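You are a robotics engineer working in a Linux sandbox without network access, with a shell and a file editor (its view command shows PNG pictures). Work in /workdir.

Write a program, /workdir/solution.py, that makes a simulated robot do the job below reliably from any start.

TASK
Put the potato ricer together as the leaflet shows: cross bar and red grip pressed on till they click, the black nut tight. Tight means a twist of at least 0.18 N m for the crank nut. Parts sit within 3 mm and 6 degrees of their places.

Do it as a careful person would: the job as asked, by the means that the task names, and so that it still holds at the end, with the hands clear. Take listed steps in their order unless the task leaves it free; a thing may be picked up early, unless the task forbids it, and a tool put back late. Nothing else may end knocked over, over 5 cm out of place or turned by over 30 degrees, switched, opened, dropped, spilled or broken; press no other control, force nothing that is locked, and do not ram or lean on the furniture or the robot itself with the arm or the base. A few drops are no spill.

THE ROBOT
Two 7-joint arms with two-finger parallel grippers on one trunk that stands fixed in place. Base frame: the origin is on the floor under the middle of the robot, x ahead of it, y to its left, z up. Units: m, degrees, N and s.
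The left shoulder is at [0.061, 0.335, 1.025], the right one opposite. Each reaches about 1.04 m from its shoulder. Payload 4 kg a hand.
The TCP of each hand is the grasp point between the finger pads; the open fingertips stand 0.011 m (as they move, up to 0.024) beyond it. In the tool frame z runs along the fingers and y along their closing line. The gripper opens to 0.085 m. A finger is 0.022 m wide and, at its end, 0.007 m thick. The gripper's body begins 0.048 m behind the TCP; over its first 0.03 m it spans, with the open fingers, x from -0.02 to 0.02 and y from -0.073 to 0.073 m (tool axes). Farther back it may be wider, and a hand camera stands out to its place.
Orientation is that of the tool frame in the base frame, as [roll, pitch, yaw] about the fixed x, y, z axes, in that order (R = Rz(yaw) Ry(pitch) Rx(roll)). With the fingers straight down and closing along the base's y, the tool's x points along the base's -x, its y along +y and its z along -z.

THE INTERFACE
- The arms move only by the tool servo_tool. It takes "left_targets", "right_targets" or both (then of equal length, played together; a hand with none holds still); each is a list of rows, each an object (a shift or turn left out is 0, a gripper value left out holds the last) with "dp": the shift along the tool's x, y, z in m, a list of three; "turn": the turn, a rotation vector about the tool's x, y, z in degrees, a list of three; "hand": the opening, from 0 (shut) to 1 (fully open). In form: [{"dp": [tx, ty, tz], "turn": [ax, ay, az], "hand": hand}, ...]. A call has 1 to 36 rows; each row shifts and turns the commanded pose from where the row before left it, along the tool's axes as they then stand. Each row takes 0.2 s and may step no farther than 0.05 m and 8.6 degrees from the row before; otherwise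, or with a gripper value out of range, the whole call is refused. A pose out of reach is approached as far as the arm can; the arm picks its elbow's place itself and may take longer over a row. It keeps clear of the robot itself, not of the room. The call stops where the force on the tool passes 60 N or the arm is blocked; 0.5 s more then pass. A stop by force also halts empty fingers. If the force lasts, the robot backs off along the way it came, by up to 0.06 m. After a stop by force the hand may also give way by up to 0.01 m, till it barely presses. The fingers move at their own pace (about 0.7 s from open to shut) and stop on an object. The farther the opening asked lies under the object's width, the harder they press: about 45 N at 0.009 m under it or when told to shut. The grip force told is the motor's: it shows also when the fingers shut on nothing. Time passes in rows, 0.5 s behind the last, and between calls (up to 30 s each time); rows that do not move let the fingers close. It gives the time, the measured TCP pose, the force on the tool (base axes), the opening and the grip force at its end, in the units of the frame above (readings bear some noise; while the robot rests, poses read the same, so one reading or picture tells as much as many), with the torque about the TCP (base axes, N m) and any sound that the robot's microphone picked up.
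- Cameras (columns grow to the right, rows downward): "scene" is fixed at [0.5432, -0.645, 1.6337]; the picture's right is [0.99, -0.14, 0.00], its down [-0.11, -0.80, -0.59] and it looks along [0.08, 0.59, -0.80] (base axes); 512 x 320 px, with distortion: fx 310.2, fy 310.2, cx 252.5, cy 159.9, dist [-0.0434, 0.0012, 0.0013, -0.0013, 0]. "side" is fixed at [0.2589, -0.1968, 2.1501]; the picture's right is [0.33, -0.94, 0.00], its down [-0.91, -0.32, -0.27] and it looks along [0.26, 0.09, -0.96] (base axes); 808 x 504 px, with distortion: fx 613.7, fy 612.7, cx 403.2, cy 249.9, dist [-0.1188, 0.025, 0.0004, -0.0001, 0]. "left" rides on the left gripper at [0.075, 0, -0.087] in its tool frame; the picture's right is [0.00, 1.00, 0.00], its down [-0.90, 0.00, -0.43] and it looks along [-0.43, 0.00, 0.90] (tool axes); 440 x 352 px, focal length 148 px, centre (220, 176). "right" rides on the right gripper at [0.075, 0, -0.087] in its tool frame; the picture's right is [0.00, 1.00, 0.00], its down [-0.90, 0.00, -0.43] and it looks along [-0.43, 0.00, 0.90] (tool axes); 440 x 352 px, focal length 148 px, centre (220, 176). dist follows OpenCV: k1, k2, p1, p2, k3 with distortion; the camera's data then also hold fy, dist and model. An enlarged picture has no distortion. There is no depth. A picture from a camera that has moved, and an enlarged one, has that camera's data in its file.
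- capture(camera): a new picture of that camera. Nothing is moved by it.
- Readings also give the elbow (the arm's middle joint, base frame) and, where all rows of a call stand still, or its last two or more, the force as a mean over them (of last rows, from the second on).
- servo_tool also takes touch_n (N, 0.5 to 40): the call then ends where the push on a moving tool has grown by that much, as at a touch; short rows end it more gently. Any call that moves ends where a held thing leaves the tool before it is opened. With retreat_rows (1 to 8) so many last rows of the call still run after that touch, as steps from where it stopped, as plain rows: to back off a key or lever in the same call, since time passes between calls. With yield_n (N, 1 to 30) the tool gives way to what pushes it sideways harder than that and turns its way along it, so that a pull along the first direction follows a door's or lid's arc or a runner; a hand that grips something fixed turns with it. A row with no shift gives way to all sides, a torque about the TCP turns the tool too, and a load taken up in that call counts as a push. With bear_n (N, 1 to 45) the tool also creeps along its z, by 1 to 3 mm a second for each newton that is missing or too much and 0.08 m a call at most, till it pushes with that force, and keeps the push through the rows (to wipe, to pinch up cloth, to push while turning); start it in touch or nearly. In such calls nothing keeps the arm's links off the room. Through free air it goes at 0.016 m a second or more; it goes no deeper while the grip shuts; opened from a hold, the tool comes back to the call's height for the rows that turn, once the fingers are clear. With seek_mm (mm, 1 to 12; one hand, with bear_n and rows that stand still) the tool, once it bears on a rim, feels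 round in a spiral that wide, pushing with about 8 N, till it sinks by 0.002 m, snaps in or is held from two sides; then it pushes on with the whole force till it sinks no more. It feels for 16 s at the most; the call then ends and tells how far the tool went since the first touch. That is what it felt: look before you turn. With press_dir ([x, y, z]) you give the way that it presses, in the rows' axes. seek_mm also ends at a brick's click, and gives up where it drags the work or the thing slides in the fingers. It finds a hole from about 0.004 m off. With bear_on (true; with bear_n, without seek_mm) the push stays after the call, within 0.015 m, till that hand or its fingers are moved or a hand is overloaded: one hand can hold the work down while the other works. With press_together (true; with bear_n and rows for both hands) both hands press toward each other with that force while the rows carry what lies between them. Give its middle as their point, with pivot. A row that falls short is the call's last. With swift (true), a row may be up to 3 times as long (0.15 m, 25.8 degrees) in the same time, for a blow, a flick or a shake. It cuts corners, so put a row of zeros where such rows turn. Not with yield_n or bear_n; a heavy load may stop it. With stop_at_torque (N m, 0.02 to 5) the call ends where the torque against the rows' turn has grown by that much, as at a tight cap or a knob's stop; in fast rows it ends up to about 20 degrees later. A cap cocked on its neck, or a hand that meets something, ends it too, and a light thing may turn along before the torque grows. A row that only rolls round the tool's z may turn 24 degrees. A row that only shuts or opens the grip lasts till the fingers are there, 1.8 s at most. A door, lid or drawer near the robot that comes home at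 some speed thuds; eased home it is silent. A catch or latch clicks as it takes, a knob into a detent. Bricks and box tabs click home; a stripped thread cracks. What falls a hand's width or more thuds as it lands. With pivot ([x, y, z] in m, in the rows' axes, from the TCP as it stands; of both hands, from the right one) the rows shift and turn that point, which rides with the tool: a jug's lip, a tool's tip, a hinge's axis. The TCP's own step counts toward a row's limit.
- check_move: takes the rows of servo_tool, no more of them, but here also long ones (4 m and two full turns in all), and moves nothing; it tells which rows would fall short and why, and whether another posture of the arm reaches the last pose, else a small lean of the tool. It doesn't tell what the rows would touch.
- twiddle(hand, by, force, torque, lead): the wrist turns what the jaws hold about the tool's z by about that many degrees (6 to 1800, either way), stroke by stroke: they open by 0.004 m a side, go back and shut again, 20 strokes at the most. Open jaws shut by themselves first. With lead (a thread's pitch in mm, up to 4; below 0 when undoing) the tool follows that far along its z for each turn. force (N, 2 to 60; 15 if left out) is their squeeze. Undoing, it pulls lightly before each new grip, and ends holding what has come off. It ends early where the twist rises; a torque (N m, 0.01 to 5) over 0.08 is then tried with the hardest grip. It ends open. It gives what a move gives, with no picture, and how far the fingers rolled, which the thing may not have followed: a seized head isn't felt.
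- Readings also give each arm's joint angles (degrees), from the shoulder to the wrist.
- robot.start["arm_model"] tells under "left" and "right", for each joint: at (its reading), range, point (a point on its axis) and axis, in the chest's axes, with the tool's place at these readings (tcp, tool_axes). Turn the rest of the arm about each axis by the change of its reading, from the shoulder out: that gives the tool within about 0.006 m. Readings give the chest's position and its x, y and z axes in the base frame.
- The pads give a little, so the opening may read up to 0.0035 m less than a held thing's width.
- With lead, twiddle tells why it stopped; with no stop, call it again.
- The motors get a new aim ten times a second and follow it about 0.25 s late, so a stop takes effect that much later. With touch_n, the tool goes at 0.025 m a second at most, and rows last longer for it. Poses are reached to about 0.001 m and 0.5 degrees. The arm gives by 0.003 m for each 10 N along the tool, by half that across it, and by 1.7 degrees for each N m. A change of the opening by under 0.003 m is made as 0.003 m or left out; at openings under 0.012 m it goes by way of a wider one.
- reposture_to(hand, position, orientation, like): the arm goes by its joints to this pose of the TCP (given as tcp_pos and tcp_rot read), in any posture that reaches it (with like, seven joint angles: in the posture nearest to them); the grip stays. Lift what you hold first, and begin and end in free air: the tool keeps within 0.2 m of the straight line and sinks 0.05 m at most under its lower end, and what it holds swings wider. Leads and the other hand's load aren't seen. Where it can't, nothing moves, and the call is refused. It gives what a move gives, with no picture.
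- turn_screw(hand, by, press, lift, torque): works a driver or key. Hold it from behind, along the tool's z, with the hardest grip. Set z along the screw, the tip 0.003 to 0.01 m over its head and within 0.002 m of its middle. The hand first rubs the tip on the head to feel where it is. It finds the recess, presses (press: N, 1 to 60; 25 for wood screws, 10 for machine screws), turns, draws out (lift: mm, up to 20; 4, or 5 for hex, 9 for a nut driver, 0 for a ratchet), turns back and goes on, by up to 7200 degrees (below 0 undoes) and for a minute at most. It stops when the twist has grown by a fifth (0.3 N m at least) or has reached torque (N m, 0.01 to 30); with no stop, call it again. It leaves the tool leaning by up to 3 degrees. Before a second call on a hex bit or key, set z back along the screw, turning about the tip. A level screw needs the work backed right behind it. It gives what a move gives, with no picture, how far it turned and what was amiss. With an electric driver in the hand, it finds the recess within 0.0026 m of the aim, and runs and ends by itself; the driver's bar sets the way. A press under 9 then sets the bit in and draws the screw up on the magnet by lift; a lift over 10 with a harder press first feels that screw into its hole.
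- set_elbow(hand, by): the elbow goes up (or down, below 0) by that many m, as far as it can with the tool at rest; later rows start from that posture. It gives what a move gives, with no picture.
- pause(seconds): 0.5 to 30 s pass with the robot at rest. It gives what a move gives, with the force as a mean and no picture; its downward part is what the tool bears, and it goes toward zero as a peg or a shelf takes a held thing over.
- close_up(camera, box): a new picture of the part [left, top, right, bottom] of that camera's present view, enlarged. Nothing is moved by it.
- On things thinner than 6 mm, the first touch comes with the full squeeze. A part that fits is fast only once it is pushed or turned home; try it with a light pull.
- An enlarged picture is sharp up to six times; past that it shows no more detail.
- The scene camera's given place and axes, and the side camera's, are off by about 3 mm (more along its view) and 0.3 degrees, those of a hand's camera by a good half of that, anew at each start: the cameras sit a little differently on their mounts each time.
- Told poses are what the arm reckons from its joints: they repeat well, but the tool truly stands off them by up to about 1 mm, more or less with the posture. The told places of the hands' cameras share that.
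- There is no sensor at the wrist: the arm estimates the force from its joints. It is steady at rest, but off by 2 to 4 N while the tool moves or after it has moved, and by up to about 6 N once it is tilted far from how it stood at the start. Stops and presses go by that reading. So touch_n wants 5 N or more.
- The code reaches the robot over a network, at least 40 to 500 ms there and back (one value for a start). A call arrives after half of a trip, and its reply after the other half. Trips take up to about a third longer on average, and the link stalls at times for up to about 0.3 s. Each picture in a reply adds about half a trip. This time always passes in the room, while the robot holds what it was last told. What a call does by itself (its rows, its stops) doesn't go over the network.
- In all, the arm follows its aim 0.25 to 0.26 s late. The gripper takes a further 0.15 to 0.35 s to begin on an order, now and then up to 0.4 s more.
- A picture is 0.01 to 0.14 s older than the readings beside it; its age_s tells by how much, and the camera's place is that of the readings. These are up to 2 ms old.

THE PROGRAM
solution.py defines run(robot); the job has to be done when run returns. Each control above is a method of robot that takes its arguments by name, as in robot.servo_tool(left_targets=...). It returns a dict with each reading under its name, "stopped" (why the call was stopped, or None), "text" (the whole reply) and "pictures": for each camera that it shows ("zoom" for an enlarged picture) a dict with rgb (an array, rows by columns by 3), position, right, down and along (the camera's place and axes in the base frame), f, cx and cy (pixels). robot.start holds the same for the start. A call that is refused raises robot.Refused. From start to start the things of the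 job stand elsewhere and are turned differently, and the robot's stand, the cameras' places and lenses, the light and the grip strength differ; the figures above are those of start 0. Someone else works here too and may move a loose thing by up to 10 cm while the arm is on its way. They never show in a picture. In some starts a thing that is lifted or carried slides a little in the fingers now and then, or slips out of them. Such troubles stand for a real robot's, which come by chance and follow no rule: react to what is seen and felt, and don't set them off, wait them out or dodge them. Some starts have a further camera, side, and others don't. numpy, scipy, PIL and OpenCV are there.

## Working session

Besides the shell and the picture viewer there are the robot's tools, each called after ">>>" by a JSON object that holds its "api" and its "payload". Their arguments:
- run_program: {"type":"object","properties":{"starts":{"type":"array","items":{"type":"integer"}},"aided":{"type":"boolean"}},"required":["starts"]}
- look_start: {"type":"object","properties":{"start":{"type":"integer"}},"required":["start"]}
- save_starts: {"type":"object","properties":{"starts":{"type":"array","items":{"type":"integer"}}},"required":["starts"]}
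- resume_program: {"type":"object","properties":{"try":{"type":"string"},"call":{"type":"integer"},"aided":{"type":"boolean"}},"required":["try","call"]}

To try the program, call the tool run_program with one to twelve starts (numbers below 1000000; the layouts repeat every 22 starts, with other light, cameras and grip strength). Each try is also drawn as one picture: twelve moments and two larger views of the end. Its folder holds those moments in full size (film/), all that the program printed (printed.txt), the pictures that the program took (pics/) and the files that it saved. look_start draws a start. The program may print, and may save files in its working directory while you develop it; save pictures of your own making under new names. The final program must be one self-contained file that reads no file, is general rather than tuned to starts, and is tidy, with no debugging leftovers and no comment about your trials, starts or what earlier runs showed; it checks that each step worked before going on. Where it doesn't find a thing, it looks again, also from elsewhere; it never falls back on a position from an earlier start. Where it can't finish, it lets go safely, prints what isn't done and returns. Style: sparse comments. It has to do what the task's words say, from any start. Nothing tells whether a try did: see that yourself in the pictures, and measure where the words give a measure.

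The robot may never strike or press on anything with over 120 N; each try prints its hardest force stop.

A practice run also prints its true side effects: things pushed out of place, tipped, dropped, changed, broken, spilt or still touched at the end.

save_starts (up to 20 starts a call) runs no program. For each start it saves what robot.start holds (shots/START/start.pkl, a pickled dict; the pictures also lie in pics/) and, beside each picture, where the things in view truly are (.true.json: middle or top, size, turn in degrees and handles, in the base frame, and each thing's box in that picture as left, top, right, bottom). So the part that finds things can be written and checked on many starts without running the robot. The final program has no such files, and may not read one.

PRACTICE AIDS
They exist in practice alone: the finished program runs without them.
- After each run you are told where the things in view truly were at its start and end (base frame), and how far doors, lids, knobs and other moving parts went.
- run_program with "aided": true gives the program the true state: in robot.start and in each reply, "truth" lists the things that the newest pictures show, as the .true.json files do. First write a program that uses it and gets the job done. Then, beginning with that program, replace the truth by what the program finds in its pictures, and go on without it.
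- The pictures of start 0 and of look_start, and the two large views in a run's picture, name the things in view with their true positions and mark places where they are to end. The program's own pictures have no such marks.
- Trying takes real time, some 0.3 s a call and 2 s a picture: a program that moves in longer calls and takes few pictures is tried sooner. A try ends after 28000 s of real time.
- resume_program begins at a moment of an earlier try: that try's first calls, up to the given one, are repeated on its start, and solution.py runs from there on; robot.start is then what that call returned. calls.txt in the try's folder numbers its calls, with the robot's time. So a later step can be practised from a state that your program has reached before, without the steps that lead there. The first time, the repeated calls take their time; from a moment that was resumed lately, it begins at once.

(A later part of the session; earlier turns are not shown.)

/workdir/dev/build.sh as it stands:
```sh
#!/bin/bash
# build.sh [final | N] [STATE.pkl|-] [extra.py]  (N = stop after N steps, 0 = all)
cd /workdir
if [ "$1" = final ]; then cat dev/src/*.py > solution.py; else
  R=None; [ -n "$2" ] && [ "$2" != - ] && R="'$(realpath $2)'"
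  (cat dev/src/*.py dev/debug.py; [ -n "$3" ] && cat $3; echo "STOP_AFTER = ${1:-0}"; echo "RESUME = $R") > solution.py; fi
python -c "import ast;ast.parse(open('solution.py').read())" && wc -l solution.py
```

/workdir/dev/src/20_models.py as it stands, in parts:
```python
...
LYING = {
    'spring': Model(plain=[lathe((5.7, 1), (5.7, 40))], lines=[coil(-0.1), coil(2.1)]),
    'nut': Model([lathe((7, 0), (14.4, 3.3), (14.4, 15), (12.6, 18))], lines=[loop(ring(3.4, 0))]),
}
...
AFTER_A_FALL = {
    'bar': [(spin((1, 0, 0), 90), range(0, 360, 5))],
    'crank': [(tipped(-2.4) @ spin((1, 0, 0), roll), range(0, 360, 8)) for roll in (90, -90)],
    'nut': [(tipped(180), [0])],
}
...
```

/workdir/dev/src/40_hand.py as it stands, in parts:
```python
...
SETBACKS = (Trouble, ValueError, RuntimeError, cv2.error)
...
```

```bash
cd /workdir; grep -v "truth\|aligned" runs/045_start12/log.txt | cut -c1-220 | grep -v "^\S* survey" | head -75
```

```text
[0|139] STEP 3 bar
[319|140] !! Trying again: the right hand fell short of its pose. [  9.   4.  14. 101.  -3.  54.   5.] [  60.   21.   84.  112.  142.  -50. -139.]
[334|143]   * repostured right [  69.   19.   95.  102.  149.  -62. -146.] [  1.   4.   4. 100.  -2.  54.   4.] ((0.0005916079783100935), (0.2738915904874109))
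[334|148]   ident left bar [(0.53), (0.53), (0.51), (0.51)] 0.51 seen 1.00 err [2.  0.7 0. ] yaw -179.6 tilt 90.0/90 z [0.74, 0.762]
[334|148] plan bar left cost 10.1 stage [0.638 0.336 0.768] [-124.  -30.    0.] -> [0.62 0.44 0.74] [60. 60.  0.] slide [0. 0.]
[346|151]   ident left bar [(0.62), (0.59), (0.35), (0.31)] 0.59 seen 0.97 err [1.1 0.4 0. ] yaw -179.7 tilt 90.0/90 z [0.74, 0.762]
[346|152]   inspect bar 0.58 seen 0.97 err [1.6 0.2 0. ] yaw -179.7 tilt 90.0/90 z [0.74, 0.762]
[354|154]    feel True f [-0.3  1.  -0.1] [0.6386 0.3356 0.7763]
[356|156] !! Trying again: the fingers touched something above the cross bar. [20. 47. 10. 94. 38. 35. 79.] [  1.   4.   4. 100.  -2.  54.   4.]
[360|162]   ident left bar [(0.53), (0.52), (0.5), (0.5)] 0.50 seen 1.00 err [-0.6  2.4  0. ] yaw -179.6 tilt 90.0/90 z [0.74, 0.762]
[360|162] plan bar left cost 10.2 stage [0.635 0.335 0.767] [56. 40.  0.] -> [0.64 0.44 0.74] [ 90. -50.   0.] slide [0. 0.]
[370|165]   ident left bar [(0.62), (0.62), (0.59), (0.58)] 0.59 seen 1.00 err [ 2.  -2.2  0. ] yaw -179.6 tilt 90.0/90 z [0.74, 0.762]
[370|166]   inspect bar 0.55 seen 0.60 err [ 1.6 -2.3  0. ] yaw -179.6 tilt 90.0/90 z [0.74, 0.762]
[380|173] !! Trying again: the fingers missed the cross bar. [ 50.  60.  53.  98. -12.  25. -67.] [  1.   4.   4. 100.  -2.  54.   4.]
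[384|179]   ident left bar [(0.54), (0.54), (0.53), (0.52)] 0.52 seen 1.00 err [1.1 0.7 0. ] yaw 179.6 tilt 90.0/90 z [0.74, 0.762]
[384|179] plan bar left cost 10.3 stage [0.646 0.34  0.767] [-122.  -40.    0.] -> [0.64 0.44 0.74] [60. 50.  0.] slide [0. 0.]
[396|182]   ident left bar [(0.6), (0.59), (0.35), (0.3)] 0.59 seen 1.00 err [0.2 0.1 0. ] yaw 179.6 tilt 90.0/90 z [0.74, 0.762]
[396|183]   inspect bar 0.62 seen 0.93 err [0.2 0.2 0. ] yaw 179.6 tilt 90.0/90 z [0.74, 0.762]
[407|189]   held bar 0.52 gain -0.00 gap 0.0218 d [-0.  -0.2 -0.1] rot 0.3 | nominal err [-0.2  0.4  0. ] yaw 179.6 tilt 90.0/90 z [0.74, 0.762]
[415|192]   held bar 0.64 gain 0.09 gap 0.0218 d [-2.  -0.5  1.6] rot 0.1 | nominal err [ 0.4  0.3 -0. ] yaw -180.0 tilt 0.1/0 z [0.76, 0.785]
[418|194]    feel True f [-1.5  2.7  0.4] h -96.9
[420|196] plan bar left cost 1.2 FINAL [0.639 0.44  0.77 ] [-30.  10.   0.] -> [ 0.656 -0.001  0.834] [-90.  10.   0.] slide [0. 0.]
[424|199]   ident left bar [(0.7), (0.7), (0.49), (0.44)] 0.70 seen 0.96 err [-1.2  0.4  0. ] yaw -180.0 tilt 0.0/0 z [0.74, 0.764]
[424|200]   inspect bar 0.61 seen 0.57 err [-0.8  0.   0. ] yaw 180.0 tilt 0.0/0 z [0.74, 0.764]
[434|207]   held bar 0.65 gain 0.08 gap 0.0218 d [-0.6 -0.2  1.6] rot -1.3 | nominal err [-1.   0.7 -0. ] yaw 180.0 tilt 0.0/0 z [0.74, 0.764]
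[441|211]   bowl moved 3.8 score 0.45 err [0.3 1.3] yaw 0.3 tilt 0.0/0 z [0.74, 0.844]
[441|212]   sight paddle 0.23 seen 1.00 d [0.3 0. ] err [0.1 0.5 0.5] yaw 4.7 tilt 0.0/0 z [0.773, 0.882]
[441|213]   held bar 0.53 gain 0.01 gap 0.0218 d [-0.5 -0.3  2.2] rot -0.2 | nominal err [0.  0.5 0.9] yaw 179.5 tilt 0.5/0 z [0.882, 0.906]
[449|218]    feel True f [ 0.8 -0.3  3.2] h 0.5
[449|219]   held bar 0.52 gain 0.04 gap 0.0218 d [ 0.3 -0.2  1.2] rot 0.2 | nominal err [0.4 0.4 0.5] yaw 179.5 tilt 0.0/0 z [0.834, 0.858]
[451|220]    bear 18 {} f [-3.6  1.5 16.9] h 0.4
[456|225] STEP 4 None
[461|229]    feel True f [0.3 0.7 1.2] [ 0.6587 -0.0048  0.884 ]
[463|230]    bear 22 {} f [-4.7  3.8 21.5] [ 0.6589 -0.0049  0.8835]
[464|231]    * heard: snap
[464|231]    bear 32 {} f [-8.1  5.4 32. ] [ 0.6585 -0.0045  0.8825]
[469|236] STEP 5 crank
[472|242]   ident left crank [(0.46), (0.46), (0.34), (0.34)] 0.46 seen 1.00 err [-1.   0.1  0. ] yaw -0.1 tilt 0.0/0 z [0.74, 0.768]
[472|242] plan crank left cost 0.8 FINAL [0.575 0.247 0.768] [59. 10.  0.] -> [0.657 0.    0.859] [-27.  10.   0.] slide [0. 0.]
[479|245]   ident left crank [(0.46), (0.46), (0.35), (0.33)] 0.46 seen 1.00 err [-0.4 -0.5  0. ] yaw 0.3 tilt 0.0/0 z [0.74, 0.768]
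[479|246]   inspect crank 0.44 seen 0.62 err [ 0.1 -0.3  0. ] yaw -0.1 tilt 0.0/0 z [0.74, 0.768]
[489|253]   held crank 0.42 gain 0.07 gap 0.0218 d [ 0.5 -0.6 -1.5] rot 3.0 | nominal err [ 0.4 -0.5  0. ] yaw -0.1 tilt 0.0/0 z [0.74, 0.768]
[494|256]   bowl moved 1.9 score 0.49 err [-1.9  0.1] yaw -0.4 tilt 0.0/0 z [0.74, 0.844]
[494|257]   sight paddle 0.30 seen 0.87 d [ 0.7 -0. ] err [-0.7  0.3  0.5] yaw 0.6 tilt 0.0/0 z [0.773, 0.882]
[494|258]   held crank 0.36 gain 0.03 gap 0.0218 d [ 0.8 -0.8 -2.5] rot 5.0 | nominal err [-0.8  0.1 -0. ] yaw -1.0 tilt 0.3/0 z [0.895, 0.923]
[501|261]    feel False f [-1.7  2.7  5.8] h -0.6
[501|262]   held crank 0.42 gain 0.02 gap 0.0218 d [ 0.7 -0.7 -2.7] rot 4.6 | nominal err [-0.5 -0.2 -0.4] yaw -0.5 tilt 0.3/0 z [0.858, 0.887]
[502|263]    bear 8 {} f [-2.   2.9  7.1] h -0.6
[507|267] STEP 6 nut
[512|274]   ident right nut [(0.58), (0.58), (0.33), (0.32)] 0.58 seen 1.00 err [-0.8 -1.1  0. ] yaw -108.8 tilt 180.0/180 z [0.74, 0.758]
[512|274] plan nut right cost 18.3 stage [ 0.707 -0.562  0.768] [-15.  52.   0.] -> [ 0.62  -0.349  0.755] [-89. -39.   1.] slide [0. 0.]
[519|277]   ident right nut [(0.53), (0.53), (0.53), (0.53)] 0.53 seen 1.00 err [-0.4  0.3  0. ] yaw -105.6 tilt 180.0/180 z [0.74, 0.758]
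[519|278]   inspect nut 0.48 seen 1.00 err [-0.3  0.5  0. ] yaw -105.7 tilt 180.0/180 z [0.74, 0.758]
[526|283]   held nut 0.29 gain 0.10 gap 0.0296 d [-1.3  0.2  1.1] rot 2.6 | nominal err [-0.2  0.  -0. ] yaw -105.7 tilt 180.0/180 z [0.74, 0.758]
[532|286]   held nut 0.30 gain 0.03 gap 0.0296 d [-0.9 -0.1  1.8] rot 3.4 | nominal err [-0.1  0.3  1.6] yaw 5.9 tilt 88.7/89 z [0.754, 0.795]
[535|288]    feel True f [2.3 0.2 2.1] h -121.3
[537|290] plan nut right cost 9.8 stage [ 0.62  -0.332  0.775] [ 90. -40.   0.] -> [ 0.62 -0.34  0.74] [-30.  49.   0.] slide [0. 0.]
[537|291]    cannot right [ 0.6026 -0.33    0.7577] [-30.  49.   0.]
[537|291] plan nut right cost 10.0 stage [ 0.62  -0.335  0.776] [ 90. -30.   0.] -> [ 0.62 -0.34  0.74] [-30.  59.   0.] slide [0. 0.]
[537|292]    cannot right [ 0.6019 -0.3295  0.7545] [-30.  59.   0.]
[537|292] plan nut right cost 10.5 stage [ 0.62  -0.33   0.775] [-90.  45.  -0.] -> [ 0.62 -0.34  0.74] [-75. -44.   0.] slide [0. 0.]
[541|295]   ident right nut [(0.44), (0.43), (0.31), (0.31)] 0.44 seen 1.00 err [ 0.6 -0.4  0. ] yaw 5.5 tilt 89.0/87 z [0.733, 0.776]
[541|296]   inspect nut 0.41 seen 1.00 err [ 0.6 -0.3  0. ] yaw 5.7 tilt 89.0/87 z [0.733, 0.776]
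[549|301]   held nut 0.25 gain 0.08 gap 0.03 d [-2.2  0.1  0.8] rot 9.2 | nominal err [ 0.7 -0.3  0. ] yaw 5.7 tilt 89.0/87 z [0.733, 0.776]
[554|304]   held nut 0.30 gain -0.02 gap 0.03 d [-3.4  0.1 -0.2] rot 1.5 | nominal err [0.6 0.3 0.3] yaw 110.7 tilt 0.1/2 z [0.76, 0.779]
[556|306]    feel True f [2.1 3.2 2.7] h -131.6
[559|308] plan nut right cost 0.1 FINAL [ 0.619 -0.34   0.768] [ 0. 10.  0.] -> [ 0.657 -0.     0.877] [30. 10.  0.] slide [0. 0.]
[562|311]   ident right nut [(0.49), (0.49), (0.28), (0.27)] 0.49 seen 1.00 err [-0.2 -0.2  0. ] yaw 104.5 tilt 0.0/0 z [0.74, 0.758]
[562|312]   inspect nut 0.47 seen 1.00 err [-0.4 -0.2  0. ] yaw 103.6 tilt 0.0/0 z [0.74, 0.758]
[569|317]   held nut 0.33 gain 0.03 gap 0.03 d [-0.3  0.2  1.1] rot 0.2 | nominal err [-0.4  0.9  0. ] yaw 102.6 tilt 0.0/0 z [0.74, 0.758]
[575|321]   bowl moved 1.3 score 0.52 err [-1.4 -1.4] yaw -0.2 tilt 0.0/0 z [0.74, 0.844]
[575|322]   sight paddle 0.29 seen 0.41 d [-0.1  1.3] err [-0.6  0.2  0.5] yaw 1.0 tilt 0.0/0 z [0.773, 0.882]
[575|323]   held nut 0.30 gain 0.00 gap 0.03 d [-0.7  0.1  1.3] rot -0.2 | nominal err [-1.1 -0.2 -0.5] yaw 103.4 tilt 0.1/0 z [0.894, 0.912]
[582|328]    feel True f [0.2 0.4 0.5] h -0.0
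[582|329]   held nut 0.25 gain 0.00 gap 0.03 d [-0.7 -0.1  1.3] rot -0.2 | nominal err [-1.1 -0.3 -0. ] yaw 102.9 tilt 0.1/0 z [0.876, 0.895]
```

```bash
cd /workdir
cd dev; (python kin.py 0 1 2 3 4 5 6 7 8 9 10 > k1.txt 2>&1 &) ; python kin.py 11 12 13 14 15 16 17 18 19 20 21 > k2.txt 2>&1; sleep 8; cat k1.txt k2.txt | cut -c1-200; cd ..; dev/build.sh 0; cat dev/an.py
```

```text
 0 |di r10:1 |pa r10:0 |sp r10:0 |ba l10:8s r10:1 |cr l20:2 |nu r10:0 [r0 200] |gr l40:17 l-20:7 l10:0 |bo || room 11 press L0.730 t357 cpu6
 1 |di l10:0 |pa r10:1 |sp r20:0 |ba l-0:1 |cr l10:0 |nu r20:0 [l0 210] |gr l40:8 l20:0 |bo || room 11 press L0.710 t310 cpu3
 2 |di r-0:0 |pa r10:0 |sp r10:0 |ba l40:6 |cr l20:3 |nu r-0:0 [r7 260] |gr l-0:14 l-20:7 l10:0 |bo || room 11 press L0.723 t329 cpu4
 3 |di r10:1 |pa r10:0 |sp r10:0 |ba l20:2 |cr l10:1 |nu r10:0 [l0 200] |gr l20:14 l40:7 l10:0 |bo || room 11 press L0.732 t320 cpu5
 4 |di r10:1 |pa r10:0 |sp r10:0 |ba r20:1 |cr l10:0 |nu r10:0 [l0 200] |gr r65:26 r-20:7 r-0:0 |bo || room 3 grip L0.731 t341 cpu8
 5 |di r-0:0 |pa r10:0 |sp r10:0 |ba l20:1 |cr l20:1 |nu r40:4 [r7 240] |gr l-30:8 l20:0 |bo || room 11 press L0.722 t312 cpu3
 6 |di r10:0 |pa r10:0 |sp r20:0 |ba l-0:8s l10:1 |cr l10:0 |nu l10:0 [l0 210] |gr l30:16 r-20:7 l-0:0 |bo || room 6 grip L0.725 t365 cpu6
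 7 |di r-0:0 |pa r10:0 |sp r10:0 |ba l-0:1 |cr l10:1 |nu r30:1 [l0 210] |gr l-0:12 l-20:7 l-0:0 |bo || room 11 press L0.692 t330 cpu5
 8 |di r10:0 |pa r10:0 |sp r20:0 |ba l30:1 |cr l30:2 |nu r20:0 [r7 140] |gr l30:14 l-20:7 r10:0 |bo || room 11 press L0.736 t343 cpu4
 9 |di l10:1 |pa r20:0 |sp l10:0 |ba l10:1 |cr l10:0 |nu r20:0 [l0 210] |gr l40:7 l-0:0 |bo || room 11 press L0.699 t311 cpu3
11 |di r20:1 |pa r20:1 |sp r20:0 |ba l20:1 |cr l20:1 |nu r20:0 [l21 140] |gr l10:13 l-20:8 r20:0 |bo || room 11 press L0.726 t313 cpu4
12 |di r10:1 |pa r10:0 |sp r20:1 |ba l10:2 |cr l10:1 |nu r10:0 [l0 210] |gr l10:12 l-20:7 l-0:0 |bo || room 11 press L0.724 t327 cpu4
13 |di l20:1 |pa r20:1 |sp l10:0 |ba l10:2 |cr l10:1 |nu l10:0 [l0 200] |gr l20:13 l-20:7 l-0:0 |bo || room 11 press L0.722 t335 cpu4
14 |di l10:1 |pa r20:1 |sp r20:0 |ba l10:2 |cr l20:0 |nu r20:0 [l0 200] |gr l40:8 l20:0 |bo || room 11 press L0.713 t313 cpu3
15 |di r10:0 |pa r10:0 |sp r10:0 |ba l40:2 |cr l10:0 |nu r10:0 [r0 210] |gr l-20:8 l10:0 |bo || room 11 press L0.716 t304 cpu3
16 |di r-0:0 |pa r10:0 |sp r-0:0 |ba l10:9s l20:1 |cr l10:1 |nu l45:9 l10:0 [r0 210] |gr l-20:9 l10:0 |bo || room 11 press L0.709 t360 cpu6
17 |di r20:1 |pa r20:1 |sp r20:0 |ba l20:3s |cr l10:1 |nu l10:0 [l0 200] |gr l-20:7 l20:0 |bo || room 11 press L0.711 t308 cpu3
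18 |di l10:1 |pa r20:1 |sp r20:0 |ba l10:7 |cr l10:1 |nu r20:0 [l7 160] |gr l-20:8 l20:0 |bo || room 11 press L0.729 t313 cpu3
19 |di l10:1 |pa r20:1 |sp r20:0 |ba l30:3 |cr l10:0 |nu r20:0 [l14 160] |gr l40:8 r20:0 |bo || room 11 press L0.729 t315 cpu3
20 |di r10:0 |pa r10:0 |sp r10:0 |ba l20:8 l20:1 |cr l10:0 |nu r10:0 [l0 200] |gr l10:12 l-20:7 l-0:0 |bo || room 11 press L0.730 t343 cpu5
21 |di r-0:0 |pa r10:0 |sp r-0:0 |ba l30:4 |cr r10:1 |nu r10:0 [r0 210] |gr l40:8 r-0:0 |bo || room 11 press L0.698 t319 cpu3
1991 solution.py
"""anomalies of a run: python an.py NNN"""
import sys,glob,re
for d in sorted(glob.glob(f'/workdir/runs/{sys.argv[1]}_start*')):
    try: L=open(d+'/log.txt').read().replace('(','').replace(')','').splitlines()
    except OSError: continue
    print('==',d.split('/')[-1]); st=[]
    for l in L:
        b=l.split('] ',1)[1].strip() if '] ' in l else l; t=l.split(']')[0]+']'
        f=lambda p:[float(x) for x in re.findall(p,b)]
        if b.startswith('stroke'): st.append(b.split('post')[0][12:]); continue
        show=False
        if b.startswith('!!'): show='together' not in b and 'clicks' not in b; b=b.split('[')[0]
        elif b.startswith(('fail','cannot')) or ' NO' in b or 'Error' in l or 'File' in l: show=True
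        elif b.startswith('*'): show='heard: snap' not in b and 'went since' not in b
        elif b.startswith('bear') and 'seek' in b: show=True; b='seek h'+b.split(' h ')[-1]
        elif b.startswith('crank'): show=f(r'crank ([\d.]+)')[0]<.3
        elif b.startswith('sight'): show=f(r' ([\d.]+) seen')[0]<.2
        elif b.startswith('nut '): show=f(r'nut \w+ ([\d.]+)')[0]<.28
        elif b.startswith('bowl'): show=f(r'score ([\d.]+)')[0]<.35 or f(r'moved ([\d.]+)')[0]>6
        elif b.startswith('inspect'): show=f(r' ([\d.]+) seen')[0]<.25
        elif b.startswith('plan'): show=f(r'cost ([\d.]+)')[0]>18
        elif b.startswith('held'): show=f(r'gain ([-\d.]+)')[0]>.4
        elif b.startswith('calib'): show=f(r'calib \w+ ([\d.]+)')[0]<.4
        if show: print(t,b[:140])
    print('   nut:',' '.join(st[-2:]))
```

>>> {"api": "run_program", "payload": {"starts": [44,48,60,64], "aided": true}}

```text
start 44: the program ran to its end; ended at 693 s after 473 calls; force stops 0; side effects: none; picture: runs/046_start44/film.png
truly, at the start (base frame, m): ricer bowl middle [0.708, -0.015, 0.792], turned -110.0 degrees; sieve disc middle [0.586, -0.351, 0.751], turned -89.0 degrees; pressing paddle middle [0.76, -0.286, 0.794], turned -72.0 degrees; coil spring middle [0.763, -0.391, 0.76], turned 9.0 degrees; crank arm middle [0.67, 0.269, 0.754], turned 75.0 degrees; cross bar middle [0.66, 0.058, 0.752], turned -92.0 degrees; crank nut middle [0.527, -0.137, 0.749], turned 153.0 degrees; crank grip middle [0.884, 0.233, 0.753], turned 33.0 degrees
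truly, at the end (base frame, m): ricer bowl middle [0.709, -0.027, 0.792], turned -113.0 degrees; sieve disc middle [0.698, -0.076, 0.781], turned -75.0 degrees; pressing paddle middle [0.697, -0.076, 0.827], turned -113.0 degrees; coil spring middle [0.698, -0.077, 0.822], turned -44.0 degrees; crank arm middle [0.684, -0.108, 0.872], turned -113.0 degrees; cross bar middle [0.697, -0.077, 0.845], turned 68.0 degrees; crank nut middle [0.697, -0.077, 0.88], turned -91.0 degrees; crank grip middle [0.67, -0.142, 0.883], turned -16.0 degrees
[690] The potato ricer is put together.
[693] c-p 0 n-p 22 c-b 0 n [ 0.697 -0.077] 0.87 tilt 1 clicks 2 twist 0.36 cpu 42

start 48: the program ran to its end; ended at 634 s after 472 calls; force stops 0; side effects: none; picture: runs/046_start48/film.png
truly, at the start (base frame, m): ricer bowl middle [0.661, 0.05, 0.792], turned -90.0 degrees; sieve disc middle [0.609, -0.247, 0.751], turned -95.0 degrees; pressing paddle middle [0.778, -0.377, 0.794], turned -75.0 degrees; coil spring middle [0.626, -0.343, 0.76], turned 74.0 degrees; crank arm middle [0.748, 0.346, 0.754], turned -145.0 degrees; cross bar middle [0.52, 0.219, 0.752], turned 82.0 degrees; crank nut middle [0.717, -0.162, 0.749], turned 158.0 degrees; crank grip middle [0.83, -0.005, 0.753], turned -102.0 degrees
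truly, at the end (base frame, m): ricer bowl middle [0.661, 0.049, 0.792], turned -90.0 degrees; sieve disc middle [0.669, 0.0, 0.781], turned -80.0 degrees; pressing paddle middle [0.668, -0.001, 0.827], turned 91.0 degrees; coil spring middle [0.668, -0.001, 0.822], turned -139.0 degrees; crank arm middle [0.669, -0.035, 0.872], turned -90.0 degrees; cross bar middle [0.669, -0.001, 0.845], turned 90.0 degrees; crank nut middle [0.668, -0.001, 0.88], turned 79.0 degrees; crank grip middle [0.669, -0.071, 0.884], turned -105.0 degrees
[630] The potato ricer is put together.
[634] c-p -1 n-p -12 c-b 0 n [ 0.668 -0.001] 0.87 tilt 1 clicks 2 twist 0.5 cpu 44

start 60: the program ran to its end; ended at 760 s after 467 calls; force stops 0; side effects: none; picture: runs/046_start60/film.png
truly, at the start (base frame, m): ricer bowl middle [0.625, -0.005, 0.792], turned -95.0 degrees; sieve disc middle [0.602, -0.375, 0.751], turned 1.0 degrees; pressing paddle middle [0.772, -0.337, 0.794], turned -46.0 degrees; coil spring middle [0.581, -0.195, 0.76], turned 61.0 degrees; crank arm middle [0.72, 0.395, 0.754], turned 71.0 degrees; cross bar middle [0.624, 0.098, 0.752], turned -80.0 degrees; crank nut middle [0.776, -0.012, 0.749], turned -127.0 degrees; crank grip middle [0.721, 0.216, 0.753], turned 18.0 degrees
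truly, at the end (base frame, m): ricer bowl middle [0.624, -0.005, 0.792], turned -95.0 degrees; sieve disc middle [0.627, -0.055, 0.781], turned 34.0 degrees; pressing paddle middle [0.627, -0.056, 0.827], turned -96.0 degrees; coil spring middle [0.627, -0.055, 0.822], turned -13.0 degrees; crank arm middle [0.623, -0.09, 0.872], turned -96.0 degrees; cross bar middle [0.628, -0.056, 0.845], turned 84.0 degrees; crank nut middle [0.627, -0.057, 0.88], turned 71.0 degrees; crank grip middle [0.619, -0.126, 0.883], turned -140.0 degrees
[756] The potato ricer is put together.
[760] c-p 0 n-p 167 c-b -1 n [ 0.627 -0.057] 0.87 tilt 1 clicks 2 twist 0.46 cpu 42

start 64: the program ran to its end; ended at 627 s after 480 calls; force stops 0; side effects: none; picture: runs/046_start64/film.png
truly, at the start (base frame, m): ricer bowl middle [0.653, 0.041, 0.792], turned -84.0 degrees; sieve disc middle [0.548, -0.207, 0.751], turned 107.0 degrees; pressing paddle middle [0.725, -0.308, 0.794], turned -161.0 degrees; coil spring middle [0.5, 0.021, 0.76], turned -180.0 degrees; crank arm middle [0.744, 0.406, 0.754], turned -177.0 degrees; cross bar middle [0.814, 0.269, 0.752], turned -92.0 degrees; crank nut middle [0.618, -0.362, 0.749], turned 151.0 degrees; crank grip middle [0.733, 0.294, 0.753], turned 179.0 degrees
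truly, at the end (base frame, m): ricer bowl middle [0.648, 0.042, 0.792], turned -84.0 degrees; sieve disc middle [0.661, -0.006, 0.781], turned 128.0 degrees; pressing paddle middle [0.661, -0.007, 0.827], turned -82.0 degrees; coil spring middle [0.66, -0.007, 0.822], turned -73.0 degrees; crank arm middle [0.666, -0.041, 0.872], turned -84.0 degrees; cross bar middle [0.662, -0.007, 0.845], turned -84.0 degrees; crank nut middle [0.662, -0.008, 0.88], turned 128.0 degrees; crank grip middle [0.67, -0.077, 0.883], turned -78.0 degrees
[175] Trying again: the cross bar slipped out of the left hand.
[220] Trying again: something slipped out of the left hand.
[623] The potato ricer is put together.
[626] c-p -2 n-p -150 c-b 0 n [ 0.662 -0.008] 0.87 tilt 1 clicks 2 twist 0.5 cpu 46
```

```bash
cd /workdir; python dev/an.py 046; sed -n '/STEP 3/,/STEP 4/p' runs/046_start64/log.txt | grep -v "truth\|aligned" | cut -c1-230
```

```text
== 046_start44
[39|28] seek h-1.1
[129|96] seek h-0.8
[219|152] seek h0.4
[247|182] ident right crank [0.25, 0.24] NO
[301|210] seek h-0.7
   nut:  2340 [0.45]   2360 [0.36] 
== 046_start48
[481|358] plan grip right cost 26.4 stage [ 0.826 -0.02   0.762] [78. 65.  0.] -> [ 0.606 -0.326  0.752] [-45.  65.   0.] slide [0. 0.]
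[585|425] * repostured right [ -64.   37. -101.   99. -129.  -73.  137.] [ -6.   4.  -3. 100.  -1.  54.   4.] 0.00022360679774995434, 0.21209279532735
   nut:  2340 [0.25 0.46]   2360 [0.5] 
== 046_start60
[48|30] seek h-0.2
[612|367] * repostured left [ 67.  27. 103. 102. -41.  68.  43.] [  0.   4.   4. 100.  -2.  54.   4.] 0.0003605551275463592, 0.19358703545092296
   nut:  2380 [0.47]   2400 [0.46] 
== 046_start64
[52|33] seek h-1.7
[173|137] * heard: thud | stopped in row 9 left hand: the held thing left the tool; the commanded pose is now the measured one
[175|138] !! Trying again: the cross bar slipped out of the left hand. 
[218|177] * stopped in row 1 left hand: the held thing left the tool; the commanded pose is now the measured one
[220|178] !! Trying again: something slipped out of the left hand. 
   nut:  2329 [0.14 0.19 0.26 0.31 0.38]   2349 [0.5] 
[135|103] STEP 3 bar
[138|108] survey 4 {'bowl': ([0.661, -0.008], -84, 0), 'bar': ([0.814, 0.269], 88, 0), 'crank': ([0.778, 0.407], -177, 0), 'grip': ([0.752, 0.293], 0, 83), 'nut': ([0.616, -0.361], 0, 0)}
[138|109]   ident left bar [(0.54), (0.54)] 0.54 seen 1.00 err [ 0.1 -0.3  0. ] yaw -179.4 tilt 0.0/0 z [0.74, 0.764]
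[138|109] plan bar left cost 8.5 stage [0.812 0.27  0.782] [-30.  20.   0.] -> [0.62 0.5  0.74] [61. 20.  0.] slide [0. 0.]
[145|112]   ident left bar [(0.64), (0.64)] 0.64 seen 1.00 err [-0.3 -0.5  0. ] yaw -179.5 tilt 0.0/0 z [0.74, 0.764]
[145|113]   inspect bar 0.58 seen 0.67 err [ 0.2 -0.8  0. ] yaw -179.5 tilt 0.0/0 z [0.74, 0.764]
[151|119]   held bar 0.62 gain 0.04 gap 0.0216 d [-1.5 -0.2  1.9] rot -0.5 | nominal err [-0.2 -0.5  0. ] yaw -179.5 tilt 0.0/0 z [0.74, 0.764]
[156|122]   held bar 0.24 gain 0.01 gap 0.0216 d [-2.2 -0.2  2. ] rot -0.8 | nominal err [ 0.4 -0.4  0.4] yaw -175.1 tilt 0.3/0 z [0.759, 0.785]
[158|124]    feel True f [0.6 0.3 0.1] h -94.1
[161|126] plan bar left cost 1.0 FINAL [0.618 0.5   0.77 ] [ 0. 20.  0.] -> [ 0.661 -0.007  0.834] [-84.  20.   0.] slide [0. 0.]
[164|129]   ident left bar [(0.61), (0.61)] 0.61 seen 1.00 err [-0.4 -0.7  0. ] yaw -179.8 tilt 0.0/0 z [0.74, 0.764]
[164|130]   inspect bar 0.61 seen 0.58 err [-0.2 -0.8  0. ] yaw -179.8 tilt 0.0/0 z [0.74, 0.764]
[170|135]   held bar 0.67 gain 0.06 gap 0.0221 d [-0.3 -0.   1.3] rot -1.1 | nominal err [-0.2 -0.1 -0. ] yaw -179.8 tilt 0.0/0 z [0.74, 0.764]
[173|137]    * heard: thud | stopped in row 9 (left hand): the held thing left the tool; the commanded pose is now the measured one
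[175|138] !! Trying again: the cross bar slipped out of the left hand. [-15.  29.  -4.  92. -13.  43.  43.] [-12.   5.  -9.  99.  -0.  54.   3.]
[176|143] survey 4 {'bowl': ([0.661, -0.008], -84, 0), 'bar': ([0.62, 0.444], 0, 0), 'crank': ([0.777, 0.407], -177, 0), 'grip': ([0.751, 0.293], -2, 83), 'nut': ([0.618, -0.361], 0, 0)}
[176|144]   ident left bar [(0.7), (0.7), (0.44), (0.34)] 0.70 seen 1.00 err [-1.9 -0.5  0. ] yaw 0.3 tilt 0.0/0 z [0.74, 0.764]
[176|144] plan bar left cost 0.9 FINAL [0.618 0.443 0.77 ] [ 0. 20.  0.] -> [ 0.661 -0.007  0.834] [-84.  20.   0.] slide [0. 0.]
[182|147]   ident left bar [(0.64), (0.64), (0.32), (0.29)] 0.64 seen 1.00 err [-0.6 -0.4  0. ] yaw 0.2 tilt 0.0/0 z [0.74, 0.764]
[182|148]   inspect bar 0.63 seen 0.58 err [-0.7 -0.5  0. ] yaw 0.3 tilt 0.0/0 z [0.74, 0.764]
[190|153]   held bar 0.66 gain 0.03 gap 0.0221 d [-0.4 -0.2  1.2] rot -0.6 | nominal err [-0.7 -0.4 -0. ] yaw 0.3 tilt 0.0/0 z [0.74, 0.764]
[195|156]   bowl moved 1.9 score 0.48 err [-1.   0.1] yaw -0.8 tilt 0.0/0 z [0.74, 0.844]
[195|157]   sight paddle 0.27 seen 1.00 d [-0.6 -0.4] err [-0.4 -1.   0.5] yaw 178.6 tilt 0.0/0 z [0.773, 0.882]
[195|158]   held bar 0.54 gain -0.00 gap 0.0221 d [-0.4  0.1  1.4] rot -0.1 | nominal err [-0.5  0.3  0.3] yaw 0.5 tilt 0.1/0 z [0.883, 0.908]
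[202|163]    feel True f [1.4 0.3 0.8] h 0.5
[202|164]   held bar 0.56 gain 0.02 gap 0.0221 d [0.1 0.1 0.9] rot 1.2 | nominal err [-0.4 -0.1  0.5] yaw 0.6 tilt 0.1/0 z [0.834, 0.858]
[204|165]    bear 18 {} f [-2.6  2.5 16.5] h 0.3
[209|170] STEP 4 None
```

```bash
cd /workdir && ls runs | tail -20 && cat dev/build.sh
```

```text
036_start11
037_start24
037_start28
037_start40
037_start55
038_start55
039_start55
040_start55
041_start1
041_start12
041_start14
041_start7
042_start1
043_start1
044_start12
045_start12
046_start44
046_start48
046_start60
046_start64
#!/bin/bash
# build.sh [final | N] [STATE.pkl|-] [extra.py]  (N = stop after N steps, 0 = all)
cd /workdir
if [ "$1" = final ]; then cat dev/src/*.py > solution.py; else
  R=None; [ -n "$2" ] && [ "$2" != - ] && R="'$(realpath $2)'"
  (cat dev/src/*.py dev/debug.py; [ -n "$3" ] && cat $3; echo "STOP_AFTER = ${1:-0}"; echo "RESUME = $R") > solution.py; fi
python -c "import ast;ast.parse(open('solution.py').read())" && wc -l solution.py
```

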